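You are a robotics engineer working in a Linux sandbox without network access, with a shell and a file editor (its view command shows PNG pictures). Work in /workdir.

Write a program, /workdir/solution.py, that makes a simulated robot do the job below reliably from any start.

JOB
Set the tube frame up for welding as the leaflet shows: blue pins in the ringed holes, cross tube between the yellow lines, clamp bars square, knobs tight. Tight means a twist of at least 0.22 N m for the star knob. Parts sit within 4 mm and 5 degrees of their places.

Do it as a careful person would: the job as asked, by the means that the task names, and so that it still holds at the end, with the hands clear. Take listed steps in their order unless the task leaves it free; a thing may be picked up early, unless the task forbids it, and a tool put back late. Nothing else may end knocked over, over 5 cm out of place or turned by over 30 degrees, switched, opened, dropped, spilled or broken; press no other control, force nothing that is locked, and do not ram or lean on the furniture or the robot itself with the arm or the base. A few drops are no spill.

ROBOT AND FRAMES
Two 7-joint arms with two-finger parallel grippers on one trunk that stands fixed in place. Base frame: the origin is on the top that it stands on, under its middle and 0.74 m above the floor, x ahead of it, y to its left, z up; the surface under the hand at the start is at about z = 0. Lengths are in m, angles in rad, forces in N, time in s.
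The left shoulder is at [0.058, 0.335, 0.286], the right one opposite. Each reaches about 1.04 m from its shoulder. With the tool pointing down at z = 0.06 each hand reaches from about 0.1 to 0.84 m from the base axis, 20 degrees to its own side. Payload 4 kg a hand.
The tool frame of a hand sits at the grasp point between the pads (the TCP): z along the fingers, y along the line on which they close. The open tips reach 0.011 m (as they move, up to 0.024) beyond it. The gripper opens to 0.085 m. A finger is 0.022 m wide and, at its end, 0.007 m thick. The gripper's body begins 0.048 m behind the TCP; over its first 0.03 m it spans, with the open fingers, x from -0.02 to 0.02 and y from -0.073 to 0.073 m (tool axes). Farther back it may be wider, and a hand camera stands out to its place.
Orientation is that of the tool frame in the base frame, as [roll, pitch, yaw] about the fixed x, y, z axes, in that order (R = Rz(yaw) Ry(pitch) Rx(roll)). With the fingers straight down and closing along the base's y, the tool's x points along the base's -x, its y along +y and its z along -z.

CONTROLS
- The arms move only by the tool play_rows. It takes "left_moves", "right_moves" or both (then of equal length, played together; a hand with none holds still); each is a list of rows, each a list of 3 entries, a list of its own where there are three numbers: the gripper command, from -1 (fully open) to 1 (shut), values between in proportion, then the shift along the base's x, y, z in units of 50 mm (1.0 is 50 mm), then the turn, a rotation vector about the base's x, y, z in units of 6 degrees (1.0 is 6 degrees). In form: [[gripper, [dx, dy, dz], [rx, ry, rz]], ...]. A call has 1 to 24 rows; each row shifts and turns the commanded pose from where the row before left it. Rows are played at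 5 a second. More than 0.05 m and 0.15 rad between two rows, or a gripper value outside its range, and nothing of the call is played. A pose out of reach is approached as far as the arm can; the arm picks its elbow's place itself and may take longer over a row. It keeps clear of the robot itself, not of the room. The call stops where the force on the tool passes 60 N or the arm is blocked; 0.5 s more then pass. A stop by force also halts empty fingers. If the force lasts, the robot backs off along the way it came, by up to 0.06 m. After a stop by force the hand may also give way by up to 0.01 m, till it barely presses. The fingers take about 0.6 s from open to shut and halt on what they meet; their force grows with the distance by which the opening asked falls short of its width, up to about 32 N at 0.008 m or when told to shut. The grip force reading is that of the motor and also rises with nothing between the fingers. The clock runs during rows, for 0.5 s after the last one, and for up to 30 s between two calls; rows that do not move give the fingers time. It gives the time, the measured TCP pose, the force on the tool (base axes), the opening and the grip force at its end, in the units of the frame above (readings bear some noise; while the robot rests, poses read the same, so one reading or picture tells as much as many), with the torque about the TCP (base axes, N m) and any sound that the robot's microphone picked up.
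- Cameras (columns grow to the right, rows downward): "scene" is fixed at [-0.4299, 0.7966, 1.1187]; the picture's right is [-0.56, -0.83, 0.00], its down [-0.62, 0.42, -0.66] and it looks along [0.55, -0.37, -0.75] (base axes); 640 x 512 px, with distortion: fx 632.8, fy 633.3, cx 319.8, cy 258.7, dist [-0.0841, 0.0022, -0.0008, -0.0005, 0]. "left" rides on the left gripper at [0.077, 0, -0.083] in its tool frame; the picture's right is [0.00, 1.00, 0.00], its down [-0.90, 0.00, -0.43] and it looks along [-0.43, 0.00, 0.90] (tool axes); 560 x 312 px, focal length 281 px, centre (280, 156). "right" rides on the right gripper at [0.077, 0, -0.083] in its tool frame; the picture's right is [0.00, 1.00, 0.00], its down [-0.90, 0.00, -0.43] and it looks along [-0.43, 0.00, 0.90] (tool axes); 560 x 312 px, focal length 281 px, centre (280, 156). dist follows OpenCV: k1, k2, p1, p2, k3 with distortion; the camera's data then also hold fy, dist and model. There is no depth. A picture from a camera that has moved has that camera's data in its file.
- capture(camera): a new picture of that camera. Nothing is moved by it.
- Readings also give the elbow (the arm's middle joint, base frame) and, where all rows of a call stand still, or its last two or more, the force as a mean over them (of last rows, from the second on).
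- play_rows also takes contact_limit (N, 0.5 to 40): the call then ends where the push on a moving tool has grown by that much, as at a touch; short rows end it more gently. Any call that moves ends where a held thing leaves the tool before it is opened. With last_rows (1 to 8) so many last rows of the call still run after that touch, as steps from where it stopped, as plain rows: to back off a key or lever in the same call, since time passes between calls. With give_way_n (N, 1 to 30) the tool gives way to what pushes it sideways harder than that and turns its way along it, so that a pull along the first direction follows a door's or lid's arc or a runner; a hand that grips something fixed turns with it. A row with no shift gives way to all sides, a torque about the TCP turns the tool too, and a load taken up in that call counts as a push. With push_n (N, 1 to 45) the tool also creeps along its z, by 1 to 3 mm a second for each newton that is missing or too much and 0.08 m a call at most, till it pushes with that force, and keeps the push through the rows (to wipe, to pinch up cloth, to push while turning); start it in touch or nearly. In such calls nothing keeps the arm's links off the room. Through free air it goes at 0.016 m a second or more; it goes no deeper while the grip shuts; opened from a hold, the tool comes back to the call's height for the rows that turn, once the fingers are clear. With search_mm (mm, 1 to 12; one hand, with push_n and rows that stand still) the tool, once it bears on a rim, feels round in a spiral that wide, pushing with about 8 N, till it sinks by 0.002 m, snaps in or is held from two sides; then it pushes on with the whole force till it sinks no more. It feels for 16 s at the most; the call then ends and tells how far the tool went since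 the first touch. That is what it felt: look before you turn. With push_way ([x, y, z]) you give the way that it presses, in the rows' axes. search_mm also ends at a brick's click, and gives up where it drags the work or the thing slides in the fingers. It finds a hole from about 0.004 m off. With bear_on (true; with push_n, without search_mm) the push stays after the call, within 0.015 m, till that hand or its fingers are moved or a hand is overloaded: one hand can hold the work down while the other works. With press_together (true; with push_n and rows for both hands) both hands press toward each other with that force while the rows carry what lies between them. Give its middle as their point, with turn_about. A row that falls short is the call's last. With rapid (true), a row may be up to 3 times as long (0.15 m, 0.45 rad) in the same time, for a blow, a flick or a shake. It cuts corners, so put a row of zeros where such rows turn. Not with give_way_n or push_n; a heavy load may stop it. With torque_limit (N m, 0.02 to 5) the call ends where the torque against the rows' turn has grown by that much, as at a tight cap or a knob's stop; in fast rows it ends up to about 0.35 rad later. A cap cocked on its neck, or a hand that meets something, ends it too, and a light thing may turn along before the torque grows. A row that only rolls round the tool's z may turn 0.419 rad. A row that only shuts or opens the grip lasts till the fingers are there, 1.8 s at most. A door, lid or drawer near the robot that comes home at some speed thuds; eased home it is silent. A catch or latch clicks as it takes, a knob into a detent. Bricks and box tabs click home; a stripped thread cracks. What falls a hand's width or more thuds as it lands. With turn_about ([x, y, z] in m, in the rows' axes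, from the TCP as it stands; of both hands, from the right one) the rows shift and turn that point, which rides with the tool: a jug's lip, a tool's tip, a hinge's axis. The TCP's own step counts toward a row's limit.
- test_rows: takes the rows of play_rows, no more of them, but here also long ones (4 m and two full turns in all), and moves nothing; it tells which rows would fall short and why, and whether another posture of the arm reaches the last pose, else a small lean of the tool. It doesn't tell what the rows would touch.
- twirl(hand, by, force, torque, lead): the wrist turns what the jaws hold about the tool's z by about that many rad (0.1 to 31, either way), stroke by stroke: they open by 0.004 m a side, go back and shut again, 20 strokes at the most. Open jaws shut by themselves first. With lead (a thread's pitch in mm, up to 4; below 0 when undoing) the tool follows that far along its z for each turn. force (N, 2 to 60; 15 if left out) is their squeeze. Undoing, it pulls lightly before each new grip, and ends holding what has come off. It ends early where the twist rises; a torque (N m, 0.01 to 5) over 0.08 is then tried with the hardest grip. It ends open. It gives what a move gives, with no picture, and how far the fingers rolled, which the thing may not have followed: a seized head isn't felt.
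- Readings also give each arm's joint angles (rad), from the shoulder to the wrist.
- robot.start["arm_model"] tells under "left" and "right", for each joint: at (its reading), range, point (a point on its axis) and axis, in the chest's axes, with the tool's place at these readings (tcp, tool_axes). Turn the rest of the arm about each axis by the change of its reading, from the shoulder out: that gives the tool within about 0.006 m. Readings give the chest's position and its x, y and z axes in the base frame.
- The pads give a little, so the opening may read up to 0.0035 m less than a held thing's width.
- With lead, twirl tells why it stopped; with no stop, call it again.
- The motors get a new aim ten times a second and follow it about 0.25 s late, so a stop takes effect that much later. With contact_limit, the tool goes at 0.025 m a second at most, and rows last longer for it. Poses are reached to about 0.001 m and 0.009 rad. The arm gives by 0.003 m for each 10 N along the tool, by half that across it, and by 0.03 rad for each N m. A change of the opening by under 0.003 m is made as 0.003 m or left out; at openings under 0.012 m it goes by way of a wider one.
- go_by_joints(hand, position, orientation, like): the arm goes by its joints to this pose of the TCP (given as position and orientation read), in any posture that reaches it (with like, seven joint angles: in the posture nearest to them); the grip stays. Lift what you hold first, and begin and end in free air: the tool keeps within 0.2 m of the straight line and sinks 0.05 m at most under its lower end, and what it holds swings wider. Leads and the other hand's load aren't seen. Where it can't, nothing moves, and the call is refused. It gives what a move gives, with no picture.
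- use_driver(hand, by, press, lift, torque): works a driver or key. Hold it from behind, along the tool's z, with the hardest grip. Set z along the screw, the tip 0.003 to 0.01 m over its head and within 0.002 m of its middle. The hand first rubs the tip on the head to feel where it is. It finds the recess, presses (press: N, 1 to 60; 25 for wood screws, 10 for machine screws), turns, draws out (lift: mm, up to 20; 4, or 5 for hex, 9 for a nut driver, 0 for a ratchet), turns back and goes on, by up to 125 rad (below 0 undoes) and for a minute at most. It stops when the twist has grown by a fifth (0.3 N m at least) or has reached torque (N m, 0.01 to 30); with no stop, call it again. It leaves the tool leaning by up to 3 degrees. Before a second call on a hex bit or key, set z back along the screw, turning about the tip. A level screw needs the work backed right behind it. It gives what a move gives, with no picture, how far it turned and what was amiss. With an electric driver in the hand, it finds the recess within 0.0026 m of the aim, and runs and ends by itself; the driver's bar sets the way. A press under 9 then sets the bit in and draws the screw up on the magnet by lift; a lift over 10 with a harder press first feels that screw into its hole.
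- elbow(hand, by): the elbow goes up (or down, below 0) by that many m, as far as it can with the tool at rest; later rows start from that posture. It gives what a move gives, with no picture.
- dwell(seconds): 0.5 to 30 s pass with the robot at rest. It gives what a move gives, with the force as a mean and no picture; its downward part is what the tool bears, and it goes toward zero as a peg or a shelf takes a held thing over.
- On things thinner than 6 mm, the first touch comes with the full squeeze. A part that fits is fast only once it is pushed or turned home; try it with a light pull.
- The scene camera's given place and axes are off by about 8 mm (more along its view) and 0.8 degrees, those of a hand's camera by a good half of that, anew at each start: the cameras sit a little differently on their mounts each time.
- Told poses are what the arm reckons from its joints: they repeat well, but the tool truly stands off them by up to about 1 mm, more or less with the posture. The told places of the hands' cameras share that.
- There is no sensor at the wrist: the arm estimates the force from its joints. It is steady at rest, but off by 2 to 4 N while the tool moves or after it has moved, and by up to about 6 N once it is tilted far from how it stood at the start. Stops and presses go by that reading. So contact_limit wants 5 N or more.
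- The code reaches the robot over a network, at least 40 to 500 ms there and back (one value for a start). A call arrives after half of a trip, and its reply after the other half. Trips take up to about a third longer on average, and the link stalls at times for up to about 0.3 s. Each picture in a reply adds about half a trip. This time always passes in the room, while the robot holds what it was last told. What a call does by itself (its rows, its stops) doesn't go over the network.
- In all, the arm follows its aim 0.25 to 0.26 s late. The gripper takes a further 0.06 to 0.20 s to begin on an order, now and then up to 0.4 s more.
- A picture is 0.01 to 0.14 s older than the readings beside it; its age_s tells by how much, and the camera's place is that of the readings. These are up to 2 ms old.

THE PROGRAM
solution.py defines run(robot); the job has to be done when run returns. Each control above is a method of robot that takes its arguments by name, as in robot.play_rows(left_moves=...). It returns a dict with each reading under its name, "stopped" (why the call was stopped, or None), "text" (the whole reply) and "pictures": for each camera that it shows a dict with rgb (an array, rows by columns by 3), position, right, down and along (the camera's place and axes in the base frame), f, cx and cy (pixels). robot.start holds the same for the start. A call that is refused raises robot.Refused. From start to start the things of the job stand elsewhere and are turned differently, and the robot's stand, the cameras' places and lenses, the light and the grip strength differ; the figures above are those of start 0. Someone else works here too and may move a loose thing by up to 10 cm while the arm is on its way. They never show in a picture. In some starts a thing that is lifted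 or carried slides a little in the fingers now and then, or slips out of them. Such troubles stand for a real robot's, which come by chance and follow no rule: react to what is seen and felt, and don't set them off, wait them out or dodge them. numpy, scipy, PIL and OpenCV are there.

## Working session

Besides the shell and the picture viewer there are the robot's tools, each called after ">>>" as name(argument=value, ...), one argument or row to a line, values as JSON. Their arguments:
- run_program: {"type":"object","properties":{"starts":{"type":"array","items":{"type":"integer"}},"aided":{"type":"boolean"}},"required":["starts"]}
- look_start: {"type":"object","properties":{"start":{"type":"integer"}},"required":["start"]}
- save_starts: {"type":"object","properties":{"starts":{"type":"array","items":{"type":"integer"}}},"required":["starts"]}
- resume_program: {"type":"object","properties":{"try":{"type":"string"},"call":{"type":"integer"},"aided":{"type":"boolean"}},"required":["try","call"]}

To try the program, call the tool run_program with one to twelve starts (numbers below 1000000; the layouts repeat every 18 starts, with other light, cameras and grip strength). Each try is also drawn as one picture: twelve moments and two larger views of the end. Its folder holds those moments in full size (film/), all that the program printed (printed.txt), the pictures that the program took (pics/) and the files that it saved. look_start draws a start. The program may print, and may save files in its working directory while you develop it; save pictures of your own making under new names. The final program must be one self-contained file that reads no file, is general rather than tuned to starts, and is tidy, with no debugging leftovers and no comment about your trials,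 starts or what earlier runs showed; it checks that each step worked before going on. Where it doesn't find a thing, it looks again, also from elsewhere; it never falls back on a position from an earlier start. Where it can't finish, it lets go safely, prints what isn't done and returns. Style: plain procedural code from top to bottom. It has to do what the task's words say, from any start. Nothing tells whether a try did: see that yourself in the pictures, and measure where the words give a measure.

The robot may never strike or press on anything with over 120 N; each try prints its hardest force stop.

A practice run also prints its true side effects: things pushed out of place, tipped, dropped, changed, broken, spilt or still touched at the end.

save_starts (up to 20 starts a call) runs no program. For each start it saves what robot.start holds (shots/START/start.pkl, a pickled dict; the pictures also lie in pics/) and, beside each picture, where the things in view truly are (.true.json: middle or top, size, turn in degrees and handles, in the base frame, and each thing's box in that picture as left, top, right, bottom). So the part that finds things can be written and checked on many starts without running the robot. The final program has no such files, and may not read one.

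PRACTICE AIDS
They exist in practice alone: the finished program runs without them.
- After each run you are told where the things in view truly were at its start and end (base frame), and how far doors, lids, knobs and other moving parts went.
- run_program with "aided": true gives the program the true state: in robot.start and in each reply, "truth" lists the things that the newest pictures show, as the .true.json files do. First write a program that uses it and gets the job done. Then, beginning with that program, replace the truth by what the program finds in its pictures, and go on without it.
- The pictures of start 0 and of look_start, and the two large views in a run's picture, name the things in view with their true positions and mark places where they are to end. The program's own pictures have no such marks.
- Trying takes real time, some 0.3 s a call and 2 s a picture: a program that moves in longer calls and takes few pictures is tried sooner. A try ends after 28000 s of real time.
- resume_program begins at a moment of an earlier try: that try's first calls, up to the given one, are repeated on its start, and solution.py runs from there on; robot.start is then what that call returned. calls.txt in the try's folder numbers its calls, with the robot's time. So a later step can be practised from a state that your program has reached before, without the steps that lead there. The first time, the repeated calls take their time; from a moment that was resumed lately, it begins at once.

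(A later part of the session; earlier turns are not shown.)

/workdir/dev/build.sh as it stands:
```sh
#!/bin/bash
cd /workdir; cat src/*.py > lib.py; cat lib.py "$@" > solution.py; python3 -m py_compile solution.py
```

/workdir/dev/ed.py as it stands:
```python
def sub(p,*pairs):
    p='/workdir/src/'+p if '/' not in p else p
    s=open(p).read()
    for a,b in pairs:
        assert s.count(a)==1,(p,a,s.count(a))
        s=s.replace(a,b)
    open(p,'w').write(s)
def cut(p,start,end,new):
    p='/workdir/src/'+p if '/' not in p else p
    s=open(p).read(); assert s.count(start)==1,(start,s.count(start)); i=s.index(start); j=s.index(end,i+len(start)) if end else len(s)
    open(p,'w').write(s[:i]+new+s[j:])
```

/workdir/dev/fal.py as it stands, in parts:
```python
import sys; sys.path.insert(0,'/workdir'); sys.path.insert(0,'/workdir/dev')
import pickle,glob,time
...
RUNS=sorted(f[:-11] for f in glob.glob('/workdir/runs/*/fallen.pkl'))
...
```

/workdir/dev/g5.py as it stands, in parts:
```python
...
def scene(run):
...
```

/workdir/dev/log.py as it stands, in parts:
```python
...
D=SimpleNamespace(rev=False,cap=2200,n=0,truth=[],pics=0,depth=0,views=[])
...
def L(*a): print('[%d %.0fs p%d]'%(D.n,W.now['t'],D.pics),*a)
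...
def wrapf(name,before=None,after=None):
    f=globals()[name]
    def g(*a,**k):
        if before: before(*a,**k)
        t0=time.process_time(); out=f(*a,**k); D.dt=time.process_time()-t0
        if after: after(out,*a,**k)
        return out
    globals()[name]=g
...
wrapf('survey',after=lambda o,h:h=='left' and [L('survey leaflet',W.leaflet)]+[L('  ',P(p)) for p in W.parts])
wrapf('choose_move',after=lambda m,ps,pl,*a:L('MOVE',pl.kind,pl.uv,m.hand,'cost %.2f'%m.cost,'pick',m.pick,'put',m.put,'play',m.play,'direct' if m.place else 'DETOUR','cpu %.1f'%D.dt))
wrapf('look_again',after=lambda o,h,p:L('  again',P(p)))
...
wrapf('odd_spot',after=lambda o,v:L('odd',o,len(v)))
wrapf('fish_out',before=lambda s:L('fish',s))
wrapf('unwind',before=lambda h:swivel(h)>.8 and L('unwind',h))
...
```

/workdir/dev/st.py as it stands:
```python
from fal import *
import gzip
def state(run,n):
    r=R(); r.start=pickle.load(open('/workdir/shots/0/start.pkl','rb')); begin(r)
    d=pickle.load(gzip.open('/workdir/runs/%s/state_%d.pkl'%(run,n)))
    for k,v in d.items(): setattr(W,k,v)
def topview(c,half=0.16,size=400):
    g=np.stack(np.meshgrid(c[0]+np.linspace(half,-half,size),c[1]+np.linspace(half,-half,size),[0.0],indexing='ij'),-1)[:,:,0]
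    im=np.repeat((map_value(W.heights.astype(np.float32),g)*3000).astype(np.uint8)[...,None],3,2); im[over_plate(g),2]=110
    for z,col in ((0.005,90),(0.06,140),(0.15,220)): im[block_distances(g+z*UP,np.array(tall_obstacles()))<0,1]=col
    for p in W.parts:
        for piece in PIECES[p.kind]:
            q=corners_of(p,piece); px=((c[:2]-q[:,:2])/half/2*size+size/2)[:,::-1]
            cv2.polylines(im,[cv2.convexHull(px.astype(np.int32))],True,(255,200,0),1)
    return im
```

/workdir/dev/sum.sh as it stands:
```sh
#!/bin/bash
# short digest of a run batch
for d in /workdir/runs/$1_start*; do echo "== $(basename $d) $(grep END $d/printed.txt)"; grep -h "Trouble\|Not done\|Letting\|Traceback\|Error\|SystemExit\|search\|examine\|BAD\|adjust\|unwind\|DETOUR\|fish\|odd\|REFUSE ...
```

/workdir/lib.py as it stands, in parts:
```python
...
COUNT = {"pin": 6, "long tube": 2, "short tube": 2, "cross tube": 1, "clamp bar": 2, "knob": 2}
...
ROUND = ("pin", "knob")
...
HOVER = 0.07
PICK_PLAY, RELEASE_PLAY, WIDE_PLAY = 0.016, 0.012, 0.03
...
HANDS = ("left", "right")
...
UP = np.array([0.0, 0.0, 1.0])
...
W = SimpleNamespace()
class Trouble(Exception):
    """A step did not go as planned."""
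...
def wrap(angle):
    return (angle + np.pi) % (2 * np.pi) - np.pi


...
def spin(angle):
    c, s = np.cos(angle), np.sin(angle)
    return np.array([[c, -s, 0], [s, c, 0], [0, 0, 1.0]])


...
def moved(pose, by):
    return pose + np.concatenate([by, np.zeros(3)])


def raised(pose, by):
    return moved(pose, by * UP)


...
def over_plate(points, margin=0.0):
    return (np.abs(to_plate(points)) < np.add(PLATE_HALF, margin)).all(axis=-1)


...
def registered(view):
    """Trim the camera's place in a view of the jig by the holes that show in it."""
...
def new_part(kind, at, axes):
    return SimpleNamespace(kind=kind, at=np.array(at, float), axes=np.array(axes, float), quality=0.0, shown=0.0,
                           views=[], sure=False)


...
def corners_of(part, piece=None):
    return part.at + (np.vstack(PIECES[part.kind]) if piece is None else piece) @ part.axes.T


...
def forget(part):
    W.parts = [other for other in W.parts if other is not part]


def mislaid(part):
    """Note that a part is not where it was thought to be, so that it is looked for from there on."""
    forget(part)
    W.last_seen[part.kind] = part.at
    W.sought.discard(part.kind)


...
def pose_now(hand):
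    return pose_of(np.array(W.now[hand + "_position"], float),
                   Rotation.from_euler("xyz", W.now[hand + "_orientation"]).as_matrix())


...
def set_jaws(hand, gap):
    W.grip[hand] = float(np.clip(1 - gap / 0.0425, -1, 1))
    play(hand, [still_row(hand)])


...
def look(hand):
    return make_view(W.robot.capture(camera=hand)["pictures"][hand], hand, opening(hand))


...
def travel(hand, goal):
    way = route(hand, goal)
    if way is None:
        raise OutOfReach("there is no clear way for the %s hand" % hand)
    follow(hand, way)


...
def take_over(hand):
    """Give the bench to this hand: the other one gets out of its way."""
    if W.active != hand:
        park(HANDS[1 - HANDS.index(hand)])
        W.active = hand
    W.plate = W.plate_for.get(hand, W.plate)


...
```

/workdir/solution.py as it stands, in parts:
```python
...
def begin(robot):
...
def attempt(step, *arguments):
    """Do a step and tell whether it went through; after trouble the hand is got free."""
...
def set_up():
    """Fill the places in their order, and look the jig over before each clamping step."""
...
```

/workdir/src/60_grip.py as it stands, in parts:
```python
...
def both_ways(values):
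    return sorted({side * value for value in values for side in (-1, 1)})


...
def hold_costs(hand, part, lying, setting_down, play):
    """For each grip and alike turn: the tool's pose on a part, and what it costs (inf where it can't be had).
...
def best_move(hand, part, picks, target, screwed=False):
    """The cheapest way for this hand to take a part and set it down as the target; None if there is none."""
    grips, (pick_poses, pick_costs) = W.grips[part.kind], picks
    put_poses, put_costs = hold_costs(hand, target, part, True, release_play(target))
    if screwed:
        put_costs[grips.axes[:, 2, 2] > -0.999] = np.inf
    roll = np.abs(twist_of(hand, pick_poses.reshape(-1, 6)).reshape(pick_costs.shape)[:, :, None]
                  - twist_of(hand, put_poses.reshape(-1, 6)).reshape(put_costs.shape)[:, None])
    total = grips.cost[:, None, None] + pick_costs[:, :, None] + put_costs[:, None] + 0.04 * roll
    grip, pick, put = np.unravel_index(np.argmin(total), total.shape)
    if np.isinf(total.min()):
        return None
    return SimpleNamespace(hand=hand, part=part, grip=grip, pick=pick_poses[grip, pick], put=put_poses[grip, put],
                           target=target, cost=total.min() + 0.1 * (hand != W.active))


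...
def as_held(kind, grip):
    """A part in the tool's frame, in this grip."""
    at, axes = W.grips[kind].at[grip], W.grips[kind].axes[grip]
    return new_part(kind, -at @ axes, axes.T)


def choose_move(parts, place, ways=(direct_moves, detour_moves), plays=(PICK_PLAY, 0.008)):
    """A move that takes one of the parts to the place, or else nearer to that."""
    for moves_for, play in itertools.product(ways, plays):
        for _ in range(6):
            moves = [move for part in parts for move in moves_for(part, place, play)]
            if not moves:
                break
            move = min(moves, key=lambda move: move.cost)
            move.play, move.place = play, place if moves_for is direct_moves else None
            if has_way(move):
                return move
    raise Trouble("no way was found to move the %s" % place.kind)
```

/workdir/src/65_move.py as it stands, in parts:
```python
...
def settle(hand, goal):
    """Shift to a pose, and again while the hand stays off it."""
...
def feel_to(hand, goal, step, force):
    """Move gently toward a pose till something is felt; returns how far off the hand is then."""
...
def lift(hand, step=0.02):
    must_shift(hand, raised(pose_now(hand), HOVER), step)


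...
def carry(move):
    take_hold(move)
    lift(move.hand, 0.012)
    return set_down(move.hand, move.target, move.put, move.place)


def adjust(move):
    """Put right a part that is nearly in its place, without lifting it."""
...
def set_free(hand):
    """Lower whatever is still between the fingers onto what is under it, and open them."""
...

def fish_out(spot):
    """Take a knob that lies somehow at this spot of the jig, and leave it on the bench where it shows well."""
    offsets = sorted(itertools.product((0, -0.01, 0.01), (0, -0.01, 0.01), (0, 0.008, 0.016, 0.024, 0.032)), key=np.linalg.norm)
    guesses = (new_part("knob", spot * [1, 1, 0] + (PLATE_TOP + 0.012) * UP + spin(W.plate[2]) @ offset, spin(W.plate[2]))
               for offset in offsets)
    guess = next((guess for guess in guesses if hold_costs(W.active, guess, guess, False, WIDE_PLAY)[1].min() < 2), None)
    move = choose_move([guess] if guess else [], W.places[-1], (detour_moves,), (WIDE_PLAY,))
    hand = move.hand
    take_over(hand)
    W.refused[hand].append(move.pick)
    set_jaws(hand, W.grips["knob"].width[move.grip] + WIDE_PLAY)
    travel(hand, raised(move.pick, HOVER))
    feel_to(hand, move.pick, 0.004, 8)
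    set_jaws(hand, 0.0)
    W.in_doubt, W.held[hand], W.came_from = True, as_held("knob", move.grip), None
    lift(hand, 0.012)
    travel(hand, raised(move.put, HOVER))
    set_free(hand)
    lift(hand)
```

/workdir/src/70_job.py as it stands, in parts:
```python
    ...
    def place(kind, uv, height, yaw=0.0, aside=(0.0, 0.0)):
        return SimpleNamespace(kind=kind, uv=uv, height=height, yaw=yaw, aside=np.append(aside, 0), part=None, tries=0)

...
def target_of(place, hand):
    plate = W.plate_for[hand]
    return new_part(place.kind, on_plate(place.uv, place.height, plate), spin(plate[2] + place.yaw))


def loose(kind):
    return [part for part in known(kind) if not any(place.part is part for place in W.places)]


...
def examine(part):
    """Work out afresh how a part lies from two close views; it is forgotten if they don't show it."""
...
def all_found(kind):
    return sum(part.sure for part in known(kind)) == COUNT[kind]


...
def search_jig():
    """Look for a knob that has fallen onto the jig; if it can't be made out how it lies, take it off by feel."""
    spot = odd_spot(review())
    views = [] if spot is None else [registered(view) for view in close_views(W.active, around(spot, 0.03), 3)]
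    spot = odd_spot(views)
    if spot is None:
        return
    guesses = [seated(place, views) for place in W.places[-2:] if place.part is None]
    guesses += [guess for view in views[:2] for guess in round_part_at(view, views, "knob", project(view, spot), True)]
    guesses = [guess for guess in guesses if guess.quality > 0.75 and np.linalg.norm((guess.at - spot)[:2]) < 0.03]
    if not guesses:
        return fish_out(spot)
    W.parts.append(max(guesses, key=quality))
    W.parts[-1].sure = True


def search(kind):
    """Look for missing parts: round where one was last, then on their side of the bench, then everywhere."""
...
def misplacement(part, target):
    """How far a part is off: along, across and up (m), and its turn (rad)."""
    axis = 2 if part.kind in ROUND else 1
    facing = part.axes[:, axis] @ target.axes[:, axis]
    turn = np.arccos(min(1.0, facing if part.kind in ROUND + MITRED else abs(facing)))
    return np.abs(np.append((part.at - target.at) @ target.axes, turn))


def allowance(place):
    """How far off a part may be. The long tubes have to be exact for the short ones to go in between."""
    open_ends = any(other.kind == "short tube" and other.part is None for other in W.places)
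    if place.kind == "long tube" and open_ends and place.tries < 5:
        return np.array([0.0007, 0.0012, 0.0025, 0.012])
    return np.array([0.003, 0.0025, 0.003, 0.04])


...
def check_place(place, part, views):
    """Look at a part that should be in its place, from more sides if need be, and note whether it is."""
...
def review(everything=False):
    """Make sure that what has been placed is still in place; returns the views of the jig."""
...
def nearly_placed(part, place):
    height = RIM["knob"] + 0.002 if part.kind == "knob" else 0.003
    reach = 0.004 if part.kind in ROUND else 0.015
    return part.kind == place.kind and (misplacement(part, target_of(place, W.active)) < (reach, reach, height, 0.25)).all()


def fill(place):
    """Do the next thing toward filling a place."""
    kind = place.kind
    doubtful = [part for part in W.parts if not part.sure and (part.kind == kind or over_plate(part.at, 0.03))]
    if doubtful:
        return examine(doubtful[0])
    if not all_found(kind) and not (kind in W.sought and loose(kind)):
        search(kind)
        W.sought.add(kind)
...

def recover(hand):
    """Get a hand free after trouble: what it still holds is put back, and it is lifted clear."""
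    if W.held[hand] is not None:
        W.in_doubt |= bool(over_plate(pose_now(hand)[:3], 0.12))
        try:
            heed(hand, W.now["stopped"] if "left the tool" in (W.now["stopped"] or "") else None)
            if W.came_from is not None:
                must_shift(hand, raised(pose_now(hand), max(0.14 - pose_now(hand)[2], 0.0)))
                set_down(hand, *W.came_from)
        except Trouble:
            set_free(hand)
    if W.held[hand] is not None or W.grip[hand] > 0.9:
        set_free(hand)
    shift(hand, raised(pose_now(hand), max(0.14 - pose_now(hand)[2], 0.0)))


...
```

View /workdir/view/a.png

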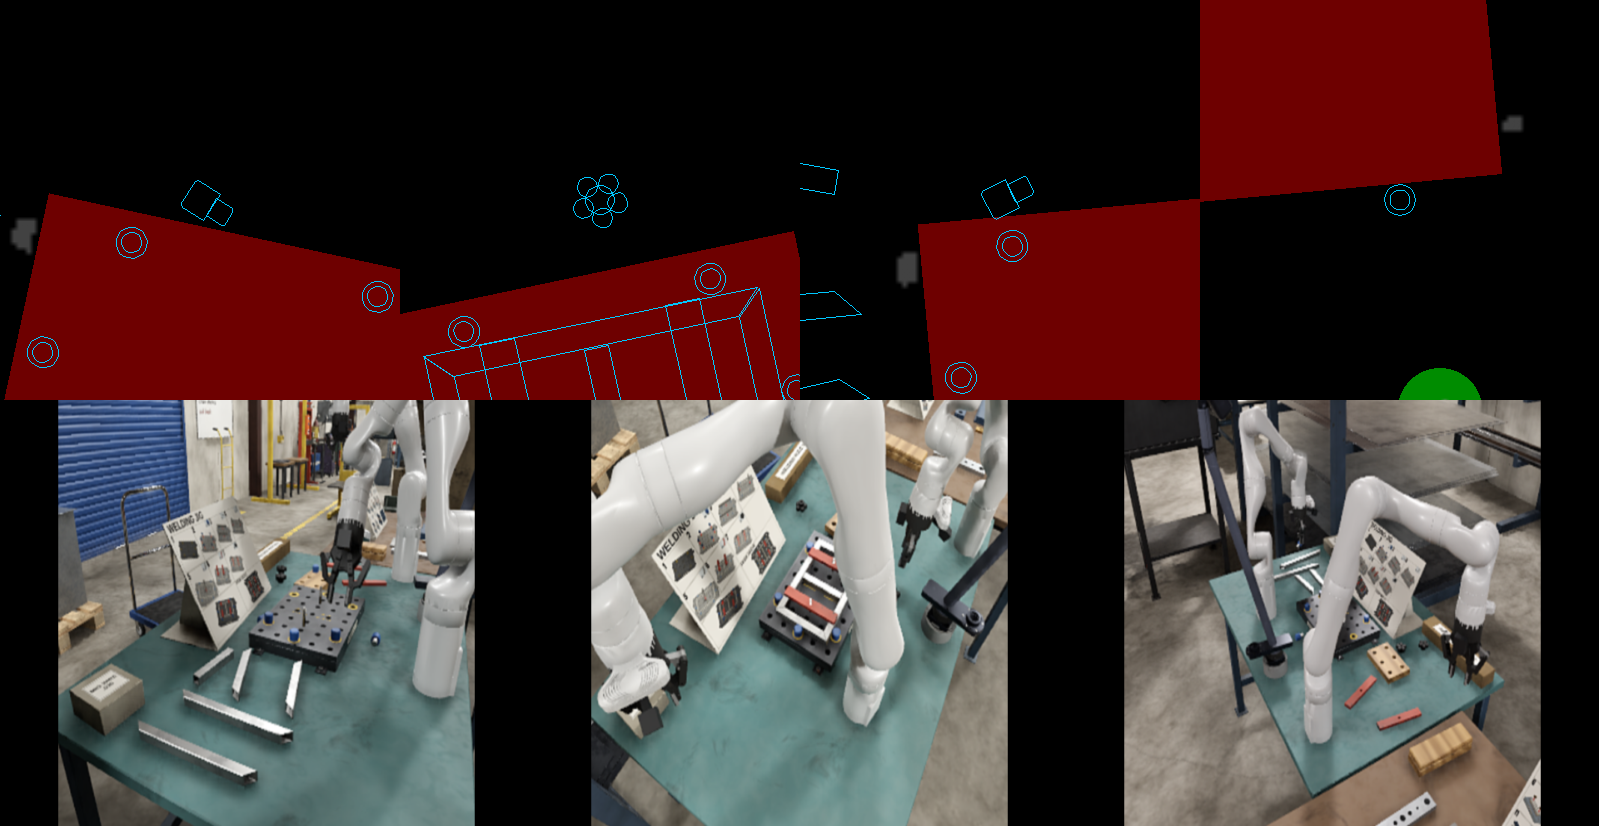

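```bash
cd /workdir && cat > /tmp/e.py <<'EOF'
import sys; sys.path.insert(0,'/workdir/dev')
from ed import *
cut('65_move.py','def fish_out(spot):',None,'''def fishing_move(spot, play):
    """A move that takes a lump of a knob's size from as near this spot as the fingers can get."""
    steps = both_ways((0, 0.006, 0.012, 0.018))
    for offset in sorted(itertools.product(steps, steps, (0, 0.008, 0.016, 0.024, 0.032)), key=np.linalg.norm):
        lump = new_part("knob", spot + spin(W.plate[2]) @ offset, spin(W.plate[2]))
        if any(hold_costs(hand, lump, lump, False, play)[1].min() < 1.5 for hand in HANDS):
            return choose_move([lump], W.places[-1], (detour_moves,), (play,))
    return None


def fish_out(kind, spot, play):
    """Take a pin or knob by feel, where no proper grip can be had, and leave it on a free spot."""
    move = fishing_move(spot, play)
    if move is None:
        raise Trouble("the fingers can't get at the %s" % kind)
    hand, lump = move.hand, as_held("knob", move.grip)
    take_over(hand)
    W.refused[hand].append(move.pick)
    set_jaws(hand, W.grips["knob"].width[move.grip] + play)
    travel(hand, raised(move.pick, HOVER))
    settle(hand, raised(move.pick, 0.04))
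    feel_to(hand, move.pick, 0.004, 8)
    set_jaws(hand, 0.0)
    W.in_doubt, W.held[hand], W.came_from = True, new_part(kind, lump.at, lump.axes), None
    feel_to(hand, moved(pose_now(hand), (move.part.at - spot) * [1.3, 1.3, 0] + 0.002 * UP), 0.004, 8)
    lift(hand, 0.012)
    travel(hand, raised(move.put, HOVER))
    set_free(hand)
    lift(hand)
''')
sub('60_grip.py',('''    """A move that takes one of the parts to the place, or else nearer to that."""''','''    """A move that takes one of the parts to the place, or else nearer to that; None if there is none."""'''),
 ('''    raise Trouble("no way was found to move the %s" % place.kind)''','    return None'))
cut('70_job.py','def fill(place):','def recover(hand):','''def in_some_place(part):
    return any(nearly_placed(part, place) for place in W.places)


def bring(parts, place, ways=(direct_moves, detour_moves)):
    """Move one of the parts to the place, or else to where it can better be got at."""
    move = choose_move(parts, place, ways)
    if move is None and (place.kind not in ROUND or in_some_place(parts[0])):
        raise Trouble("no way was found to move the %s" % place.kind)
    if move is None:
        mislaid(parts[0])
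        corners = corners_of(parts[0])
        fish_out(place.kind, np.append((corners.min(axis=0) + corners.max(axis=0))[:2] / 2, parts[0].at[2]), 0.008)
    elif move.place is None:
        carry(move)
    else:
        part = adjust(move) if nearly_placed(move.part, place) else carry(move)
        place.tries += 1
        check_place(place, part, [registered(look(move.hand))])


def fill(place):
    """Do the next thing toward filling a place. What has fallen onto the jig is dealt with first."""
    kind = place.kind
    doubtful = [part for part in W.parts if not part.sure and (part.kind == kind or over_plate(part.at, 0.03))]
    strays = [part for other in COUNT for part in loose(other)
              if over_plate(part.at, 0.03) and part.at[2] > 0.035 and not in_some_place(part)]
    there = [part for part in loose(kind) if nearly_placed(part, place)]
    if doubtful:
        examine(doubtful[0])
    elif not (strays or all_found(kind) or (kind in W.sought and loose(kind))):
        search(kind)
        W.sought.add(kind)
        if not loose(kind):
            raise Trouble("no %s was found" % kind)
    elif W.in_doubt:
        review()
    elif strays:
        W.in_doubt = True
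        if there or strays[0].kind != kind:
            bring(strays[:1], next(other for other in W.places if other.kind == strays[0].kind), (detour_moves,))
        else:
            bring(strays[:1], place)
    elif there and kind != "knob" and (misplacement(there[0], target_of(place, W.active)) < allowance(place)).all():
        place.part = there[0]
    else:
        bring(there or [part for part in loose(kind) if not in_some_place(part)] or loose(kind), place)


''')
sub('/workdir/dev/log.py',("wrapf('choose_move',after=lambda m,ps,pl,*a:L(","wrapf('choose_move',after=lambda m,ps,pl,*a:L('NOWAY') if m is None else L("),
 ("wrapf('fish_out',before=lambda s:L('fish',s))","wrapf('fish_out',before=lambda *s:L('fish',*s))"))
EOF
python /tmp/e.py && dev/build.sh && cat > /tmp/t.py <<'EOF'
import sys; sys.path.insert(0,'/workdir/dev')
from st import *
from g5 import scene
def tryit(name,p):
    t0=time.process_time(); keep=W.parts; forget(p); c=corners_of(p); spot=np.append((c.min(0)+c.max(0))[:2]/2,p.at[2])
    m=fishing_move(spot,0.008); W.parts=keep
    print(name,p.kind,None if m is None else (m.hand,((m.part.at-spot)@spin(W.plate[2])).round(3),wrap(m.pick[3]-W.plate[2]).round(2),m.pick[4:].round(2),round(m.cost,1)),'cpu %.0f'%(time.process_time()-t0))
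for run,kind in (('020_start73','pin'),('020_start72','knob'),('020_start68','pin')):
    ns=sorted(int(f.split('_')[-1][:-4]) for f in glob.glob('/workdir/runs/%s/state_*'%run)); state(run,ns[-1])
    for p in loose(kind): tryit(run,p)
for run in RUNS:
    d,names=scene(run)
    for name,k,i in names:
        if name.split()[0] in ('57.3','61.4','61.5','64.0','65.2','65.4'): tryit(name,W.parts[k])
EOF
python /tmp/t.py
```

```text
020_start73 pin ('left', array([0., 0., 0.]), np.float64(-1.57), array([-0.,  0.]), np.float64(0.2)) cpu 2
020_start72 knob ('right', array([-0.   , -0.006,  0.   ]), np.float64(1.57), array([ 0.2, -0. ]), np.float64(0.7)) cpu 9
020_start68 pin ('left', array([0., 0., 0.]), np.float64(1.57), array([-0.,  0.]), np.float64(1.6)) cpu 6
020_start68 pin ('right', array([0., 0., 0.]), np.float64(1.57), array([ 0.2, -0. ]), np.float64(1.7)) cpu 3
57.3 t90 pin ('left', array([-0.006, -0.   ,  0.   ]), np.float64(-2.2), array([0.2, 0. ]), np.float64(1.1)) cpu 2
61.4 t46 knob ('left', array([ 0.   , -0.006,  0.   ]), np.float64(2.83), array([ 0.4, -0. ]), np.float64(1.9)) cpu 4
61.5 t70 knob ('left', array([0.006, 0.012, 0.   ]), np.float64(-2.2), array([0.4, 0. ]), np.float64(1.8)) cpu 5
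64.0 t90 pin ('right', array([0., 0., 0.]), np.float64(-1.88), array([0.8, 0. ]), np.float64(2.2)) cpu 4
65.2 t90 pin ('left', array([-0.   ,  0.006,  0.008]), np.float64(-3.14), array([0.4, 0. ]), np.float64(1.6)) cpu 4
65.4 t90 pin ('left', array([0., 0., 0.]), np.float64(-3.14), array([0.4, 0. ]), np.float64(1.5)) cpu 3
```

```bash
cd /workdir && cat > /tmp/e.py <<'EOF'
import sys; sys.path.insert(0,'/workdir/dev')
from ed import *
sub('70_job.py',('return fish_out(spot)','return fish_out("knob", spot - 0.006 * UP, WIDE_PLAY)'))
EOF
python /tmp/e.py; ls dev | tr '\n' ' '; grep -l "state_" dev/*; cat src/50_cal.py | sed -n '/^def begin/,$p'
```

```text
dev/log.py
dev/st.py
def begin(robot):
    W.robot, W.plate, W.plate_for, W.leaflet, W.parts, W.active = robot, None, {}, None, [], "left"
    W.mount = {hand: np.zeros(6) for hand in HANDS}
    W.white = {hand: np.ones(3, np.float32) for hand in HANDS}
    W.grip = {hand: -1.0 for hand in HANDS}
    W.held = {hand: None for hand in HANDS}
    W.heights = np.full(MAP_POINTS.shape[:2], CLUTTER_TOP)
    W.distance_to = {CLUTTER_TOP: np.zeros(MAP_POINTS.shape[:2], np.float32)}
    W.last_seen, W.ruled_out, W.sought, W.came_from, W.in_doubt = {}, [], set(), None, False
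    W.refused = {hand: [] for hand in HANDS}
    W.grips = {kind: grips_for(kind) for kind in HALF}
    W.places = job_places()
    note(robot.start)
    W.shoulder = {hand: np.add(robot.start["chest position"], robot.start["arm_model"][hand]["point"][0]) * [1, 1, 0]
                  + robot.start["chest position"][2] * UP for hand in HANDS}
```

```bash
cd /workdir && cat > dev/mkresume.py <<'EOF'
# usage: mkresume.py 020_start73:444 ...   -> dev/resume_gen.py (append after dev/log.py)
import sys,base64
S=[base64.b64encode(open('/workdir/runs/%s/state_%s.pkl'%tuple(a.split(':')),'rb').read()).decode() for a in sys.argv[1:]]
open('/workdir/dev/resume_gen.py','w').write('''
import base64
STATES=%r
def _run(robot):
    begin(robot)
    ds=[pickle.loads(gzip.decompress(base64.b64decode(s))) for s in STATES]
    d=min(ds,key=lambda d:sum(np.linalg.norm(np.subtract(d['now'][h+'_position'],robot.start[h+'_position'])) for h in HANDS))
    for k,v in d.items():
        if k not in ('now','truth'): setattr(W,k,v)
    D.cap=W.now['t']+700; D.kind=next(p.kind for p in W.places if p.part is None)
    set_up(); attempt(review,True); attempt(park,W.active)
_fill=fill
def fill(place):
    if D.kind=='pin' and place.kind!='pin': raise SystemExit('pins done')
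    return _fill(place)
'''%S)
EOF
ls runs/020_start68 runs/020_start72 runs/020_start67 | grep state | tr '\n' ' '; python dev/mkresume.py 020_start73:444 020_start72:860 020_start68:$(ls runs/020_start68 | grep state | sed 's/state_//;s/.pkl//' | sort -n | tail -11 | head -1) 020_start67:553; dev/build.sh dev/log.py dev/resume_gen.py; ls -la solution.py
```

```text
state_1022.pkl state_111.pkl state_1254.pkl state_131.pkl state_1489.pkl state_153.pkl state_176.pkl state_203.pkl state_228.pkl state_244.pkl state_256.pkl state_285.pkl state_300.pkl state_330.pkl state_337.pkl state_371.pkl state_383.pkl state_389.pkl state_421.pkl state_448.pkl state_463.pkl state_470.pkl state_497.pkl state_510.pkl state_529.pkl state_535.pkl state_547.pkl state_553.pkl state_795.pkl state_86.pkl state_119.pkl state_127.pkl state_163.pkl state_172.pkl state_179.pkl state_204.pkl state_229.pkl state_253.pkl state_271.pkl state_283.pkl state_289.pkl state_314.pkl state_332.pkl state_352.pkl state_358.pkl state_383.pkl state_401.pkl state_426.pkl state_446.pkl state_452.pkl state_482.pkl state_493.pkl state_506.pkl state_529.pkl state_535.pkl state_536.pkl state_537.pkl state_538.pkl state_539.pkl state_540.pkl state_541.pkl state_542.pkl state_76.pkl state_97.pkl state_109.pkl state_128.pkl state_155.pkl state_180.pkl state_204.pkl state_226.pkl state_239.pkl state_250.pkl state_259.pkl state_298.pkl state_324.pkl state_351.pkl state_372.pkl state_404.pkl state_432.pkl state_450.pkl state_456.pkl state_480.pkl state_495.pkl state_501.pkl state_507.pkl state_518.pkl state_546.pkl state_553.pkl state_574.pkl state_580.pkl state_605.pkl state_614.pkl state_634.pkl state_656.pkl state_683.pkl state_691.pkl state_721.pkl state_751.pkl state_760.pkl state_784.pkl state_791.pkl state_822.pkl state_84.pkl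 state_860.pkl state_861.pkl state_862.pkl state_863.pkl state_864.pkl state_865.pkl state_866.pkl state_867.pkl state_868.pkl -rw-r--r-- 1 agent agent 1044870 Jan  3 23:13 solution.py
```

```bash
cd /workdir && python dev/mkresume.py 020_start73:444 020_start72:860 020_start68:535 020_start67:553; dev/build.sh dev/log.py dev/resume_gen.py; sed -n '443,446p' runs/020_start73/calls.txt | cut -c1-100
```

```text
443 744.5 s play_rows
444 744.8 s capture
445 746.6 s play_rows
446 748.1 s play_rows
```

>>> resume_program(
  try="020_start73",
  call=444,
  aided=true,
)

```text
start 73: the program ran to its end; ended at 872 s after 72 calls; force stops 0; side effects: none; picture: runs/021_start73/film.png
truly, at the start (base frame, m): stop pin middle [0.394, -0.104, 0.025], turned -109.0 degrees; stop pin middle [0.375, -0.158, 0.025], turned -109.0 degrees; stop pin middle [0.355, -0.213, 0.025], turned -109.0 degrees; stop pin middle [0.45, -0.124, 0.025], turned -109.0 degrees; stop pin middle [0.431, -0.178, 0.025], turned -109.0 degrees; stop pin middle [0.412, -0.233, 0.025], turned -109.0 degrees; long mitred tube middle [0.499, 0.549, 0.01], turned -12.0 degrees; short mitred tube middle [0.387, 0.427, 0.01], turned -88.0 degrees; clamp bar middle [0.218, -0.225, 0.005], turned -76.0 degrees; long mitred tube middle [0.545, 0.653, 0.01], turned -11.0 degrees; short mitred tube middle [0.52, 0.41, 0.01], turned -83.0 degrees; clamp bar middle [0.301, -0.38, 0.005], turned -92.0 degrees; cross tube middle [0.596, 0.4, 0.01], turned -110.0 degrees; star knob middle [0.54, -0.164, 0.012], turned -94.0 degrees; star knob middle [0.554, -0.246, 0.012], turned -93.0 degrees; beech pin block middle [0.403, -0.168, 0.011], turned -109.0 degrees
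truly, at the end (base frame, m): stop pin middle [0.348, -0.007, 0.039], turned -113.0 degrees; stop pin middle [0.26, 0.064, 0.039], turned 89.0 degrees; stop pin middle [0.303, 0.259, 0.039], turned -47.0 degrees; stop pin middle [0.412, 0.287, 0.039], turned -4.0 degrees; stop pin middle [0.498, 0.217, 0.039], turned -72.0 degrees; stop pin middle [0.456, 0.02, 0.039], turned -100.0 degrees; long mitred tube middle [0.499, 0.549, 0.01], turned -12.0 degrees; short mitred tube middle [0.387, 0.427, 0.01], turned -88.0 degrees; clamp bar middle [0.218, -0.225, 0.005], turned -76.0 degrees; long mitred tube middle [0.545, 0.653, 0.01], turned -11.0 degrees; short mitred tube middle [0.52, 0.41, 0.01], turned -83.0 degrees; clamp bar middle [0.301, -0.38, 0.005], turned -92.0 degrees; cross tube middle [0.596, 0.4, 0.01], turned -110.0 degrees; star knob middle [0.54, -0.164, 0.012], turned -94.0 degrees; star knob middle [0.554, -0.246, 0.012], turned -93.0 degrees; beech pin block middle [0.403, -0.168, 0.011], turned -109.0 degrees
```

>>> resume_program(
  try="020_start72",
  call=860,
  aided=true,
)

```text
start 72: the program ran to its end; ended at 1986 s after 184 calls; force stops 0; side effects: none; picture: runs/022_start72/film.png
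truly, at the start (base frame, m): stop pin middle [0.398, -0.046, 0.025], turned -90.0 degrees; stop pin middle [0.399, -0.104, 0.025], turned -90.0 degrees; stop pin middle [0.399, -0.162, 0.025], turned -90.0 degrees; stop pin middle [0.458, -0.045, 0.025], turned -90.0 degrees; stop pin middle [0.459, -0.103, 0.025], turned -90.0 degrees; stop pin middle [0.459, -0.161, 0.025], turned -90.0 degrees; long mitred tube middle [0.312, 0.617, 0.01], turned 18.0 degrees; short mitred tube middle [0.268, 0.474, 0.01], turned -99.0 degrees; clamp bar middle [0.455, -0.232, 0.005], turned -83.0 degrees; long mitred tube middle [0.301, 0.681, 0.01], turned 14.0 degrees; short mitred tube middle [0.351, 0.477, 0.01], turned -74.0 degrees; clamp bar middle [0.454, -0.322, 0.005], turned -65.0 degrees; cross tube middle [0.41, 0.486, 0.01], turned -85.0 degrees; star knob middle [0.678, 0.051, 0.012], turned -175.0 degrees; star knob middle [0.551, -0.11, 0.012], turned 112.0 degrees; beech pin block middle [0.429, -0.104, 0.011], turned -90.0 degrees
truly, at the end (base frame, m): stop pin middle [0.445, 0.102, 0.039], turned -79.0 degrees; stop pin middle [0.357, 0.032, 0.039], turned -77.0 degrees; stop pin middle [0.295, 0.326, 0.039], turned -33.0 degrees; stop pin middle [0.404, 0.298, 0.039], turned -56.0 degrees; stop pin middle [0.249, 0.062, 0.039], turned -51.0 degrees; stop pin middle [0.208, 0.257, 0.039], turned -29.0 degrees; long mitred tube middle [0.25, 0.164, 0.046], turned -78.0 degrees; short mitred tube middle [0.3, 0.304, 0.046], turned -168.0 degrees; clamp bar middle [0.311, 0.253, 0.061], turned -78.0 degrees; long mitred tube middle [0.403, 0.195, 0.046], turned 102.0 degrees; short mitred tube middle [0.354, 0.055, 0.046], turned 12.0 degrees; clamp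 bar middle [0.342, 0.105, 0.061], turned -78.0 degrees; cross tube middle [0.326, 0.179, 0.046], turned -168.0 degrees; star knob middle [0.311, 0.252, 0.078], turned -104.0 degrees; star knob middle [0.343, 0.107, 0.078], turned 24.0 degrees; punch holder middle [0.261, -0.677, 0.008], turned 12.0 degrees
```

>>> resume_program(
  try="020_start68",
  call=535,
  aided=true,
)

```text
start 68: the program ran to its end; ended at 1096 s after 229 calls; force stops 0; side effects: none; picture: runs/023_start68/film.png
truly, at the start (base frame, m): stop pin middle [0.4, -0.115, 0.025], turned -85.0 degrees; stop pin middle [0.405, -0.173, 0.025], turned -85.0 degrees; stop pin middle [0.41, -0.231, 0.025], turned -85.0 degrees; stop pin middle [0.46, -0.11, 0.025], turned -85.0 degrees; stop pin middle [0.465, -0.168, 0.025], turned -85.0 degrees; stop pin middle [0.47, -0.226, 0.025], turned -85.0 degrees; long mitred tube middle [0.291, 0.564, 0.01], turned 4.0 degrees; short mitred tube middle [0.301, 0.447, 0.01], turned -77.0 degrees; clamp bar middle [0.27, -0.248, 0.005], turned -65.0 degrees; long mitred tube middle [0.362, 0.662, 0.01], turned -169.0 degrees; short mitred tube middle [0.38, 0.454, 0.01], turned -85.0 degrees; clamp bar middle [0.344, -0.411, 0.005], turned -94.0 degrees; cross tube middle [0.494, 0.452, 0.01], turned -100.0 degrees; star knob middle [0.524, -0.135, 0.012], turned -83.0 degrees; star knob middle [0.621, -0.159, 0.012], turned 97.0 degrees; leaflet middle [0.603, 0.157, 0.133], turned -85.0 degrees
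truly, at the end (base frame, m): stop pin middle [0.353, -0.014, 0.039], turned -55.0 degrees; stop pin middle [0.448, 0.045, 0.039], turned -58.0 degrees; stop pin middle [0.249, 0.027, 0.039], turned 107.0 degrees; stop pin middle [0.23, 0.226, 0.039], turned -34.0 degrees; long mitred tube middle [0.291, 0.564, 0.01], turned 4.0 degrees; short mitred tube middle [0.301, 0.447, 0.01], turned -77.0 degrees; clamp bar middle [0.27, -0.248, 0.005], turned -65.0 degrees; long mitred tube middle [0.362, 0.662, 0.01], turned -169.0 degrees; short mitred tube middle [0.38, 0.454, 0.01], turned -85.0 degrees; clamp bar middle [0.344, -0.411, 0.005], turned -94.0 degrees; star knob middle [0.524, -0.135, 0.012], turned -83.0 degrees; star knob middle [0.621, -0.159, 0.012], turned 97.0 degrees; beech pin block middle [0.435, -0.172, 0.011], turned -87.0 degrees; leaflet middle [0.604, 0.157, 0.133], turned -85.0 degrees; oilstone case middle [0.404, -0.582, 0.023], turned -89.0 degrees; punch holder middle [0.174, -0.708, 0.008], turned 5.0 degrees
```

>>> resume_program(
  try="020_start67",
  call=553,
  aided=true,
)

```text
start 67: the program ran to its end; ended at 874 s after 46 calls; force stops 0; side effects: none; picture: runs/024_start67/film.png
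truly, at the start (base frame, m): stop pin middle [0.339, -0.066, 0.025], turned -112.0 degrees; stop pin middle [0.317, -0.119, 0.025], turned -112.0 degrees; stop pin middle [0.295, -0.173, 0.025], turned -112.0 degrees; stop pin middle [0.394, -0.089, 0.025], turned -112.0 degrees; stop pin middle [0.372, -0.142, 0.025], turned -112.0 degrees; stop pin middle [0.35, -0.196, 0.025], turned -112.0 degrees; long mitred tube middle [0.462, 0.574, 0.01], turned -7.0 degrees; short mitred tube middle [0.451, 0.43, 0.01], turned -128.0 degrees; clamp bar middle [0.251, -0.249, 0.005], turned -95.0 degrees; long mitred tube middle [0.539, 0.665, 0.01], turned -38.0 degrees; short mitred tube middle [0.543, 0.417, 0.01], turned -101.0 degrees; clamp bar middle [0.332, -0.366, 0.005], turned -87.0 degrees; cross tube middle [0.6, 0.416, 0.01], turned -99.0 degrees; star knob middle [0.568, -0.171, 0.012], turned 82.0 degrees; star knob middle [0.421, -0.296, 0.012], turned -127.0 degrees; beech pin block middle [0.344, -0.131, 0.011], turned -112.0 degrees
truly, at the end (base frame, m): stop pin middle [0.352, 0.008, 0.039], turned -103.0 degrees; stop pin middle [0.46, 0.035, 0.039], turned -80.0 degrees; stop pin middle [0.505, 0.229, 0.039], turned -57.0 degrees; stop pin middle [0.309, 0.274, 0.039], turned -85.0 degrees; stop pin middle [0.265, 0.08, 0.039], turned -94.0 degrees; stop pin middle [0.419, 0.301, 0.039], turned -49.0 degrees; long mitred tube middle [0.309, 0.172, 0.046], turned 77.0 degrees; short mitred tube middle [0.411, 0.28, 0.046], turned 167.0 degrees; clamp bar middle [0.164, 0.084, 0.005], turned 167.0 degrees; long mitred tube middle [0.461, 0.137, 0.046], turned 77.0 degrees; short mitred tube middle [0.356, 0.03, 0.046], turned -12.0 degrees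; clamp bar middle [0.332, -0.366, 0.005], turned -87.0 degrees; cross tube middle [0.384, 0.156, 0.046], turned 167.0 degrees; star knob middle [0.568, -0.171, 0.012], turned 82.0 degrees; star knob middle [0.421, -0.296, 0.012], turned -127.0 degrees; beech pin block middle [0.344, -0.13, 0.011], turned -112.0 degrees
```

```bash
cd /workdir && for n in 021 022 023 024; do dev/sum.sh $n 130 16; done
```

```text
== 021_start73 [72 871s p9] END cpu 5
[0 745s p0] fish pin [0.5307 0.1571 0.0125] 0.008
[0 745s p0] MOVE knob [0.075 0.   ] left cost 0.22 play 0.008 DETOUR cpu 2.3
[20 791s p0] search pin
[26 799s p2] examine pin at [ 0.2948 -0.0846  0.027 ] yaw 0.0 up 1.000 q0.71 s1.00
Traceback (most recent call last):
SystemExit: pins done
== 022_start72 [184 1986s p21] END cpu 34
[7 1503s p2] fish knob [0.5092 0.1884 0.012 ] 0.008
[7 1503s p2] MOVE knob [0.075 0.   ] right cost 0.71 play 0.008 DETOUR cpu 10.6
[33 1566s p2] search knob
[40 1574s p4] examine knob at [ 0.2602 -0.1247  0.0014] yaw 43.2 up 1.000 q0.94 s1.00
[57 1600s p8] MOVE knob [0.075 0.   ] right cost 8.08 play 0.016 DETOUR cpu 10.4
[86 1658s p10] examine knob at [0.1304 0.1389 0.0213] yaw 27.6 up -0.017 q0.00 s0.00
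[95 1672s p12] MOVE knob [0.075 0.   ] left cost 3.26 play 0.016 DETOUR cpu 3.2
[134 1741s p14] examine knob at [ 0.2663 -0.1195  0.0117] yaw 22.7 up 1.000 q0.00 s0.00
== 023_start68 [229 1095s p28] END cpu 18
[0 734s p0] fish pin [0.4698 0.2494 0.0125] 0.008
[0 734s p0] MOVE knob [0.075 0.   ] left cost 1.60 play 0.008 DETOUR cpu 6.3
[24 786s p0] search pin
[31 794s p2] examine pin at [ 0.3227 -0.1017  0.0236] yaw -64.4 up 0.998 q0.70 s1.00
[79 859s p9] fish pin [0.2108 0.0321 0.011 ] 0.008
[79 859s p9] MOVE knob [0.075 0.   ] right cost 1.68 play 0.008 DETOUR cpu 3.3
[98 900s p9] search pin
[110 915s p13] examine pin at [ 0.3206 -0.1069  0.011 ] yaw -180.0 up -1.000 q1.00 s1.00
[122 929s p17] MOVE pin [0.15 0.  ] left cost 6.89 play 0.016 DETOUR cpu 1.3
[155 983s p19] examine pin at [ 0.1513 -0.002   0.013 ] yaw 177.2 up 0.004 q0.00 s0.00
[164 995s p21] MOVE pin [0.15 0.  ] left cost 4.90 play 0.016 DETOUR cpu 1.2
[188 1030s p23] examine pin at [0.139  0.1173 0.0126] yaw 29.6 up -0.003 q0.00 s0.00
Traceback (most recent call last):
SystemExit: pins done
== 024_start67 [46 874s p6] END cpu 2
[0 801s p0] MOVE clamp bar [-0.075  0.   ] right cost 0.99 play 0.016 DETOUR cpu 0.3
[30 850s p2] search pin
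Traceback (most recent call last):
SystemExit: pins done
```

```bash
cd /workdir && dev/build.sh dev/log.py dev/drop.py
```

```text
(no output)
```

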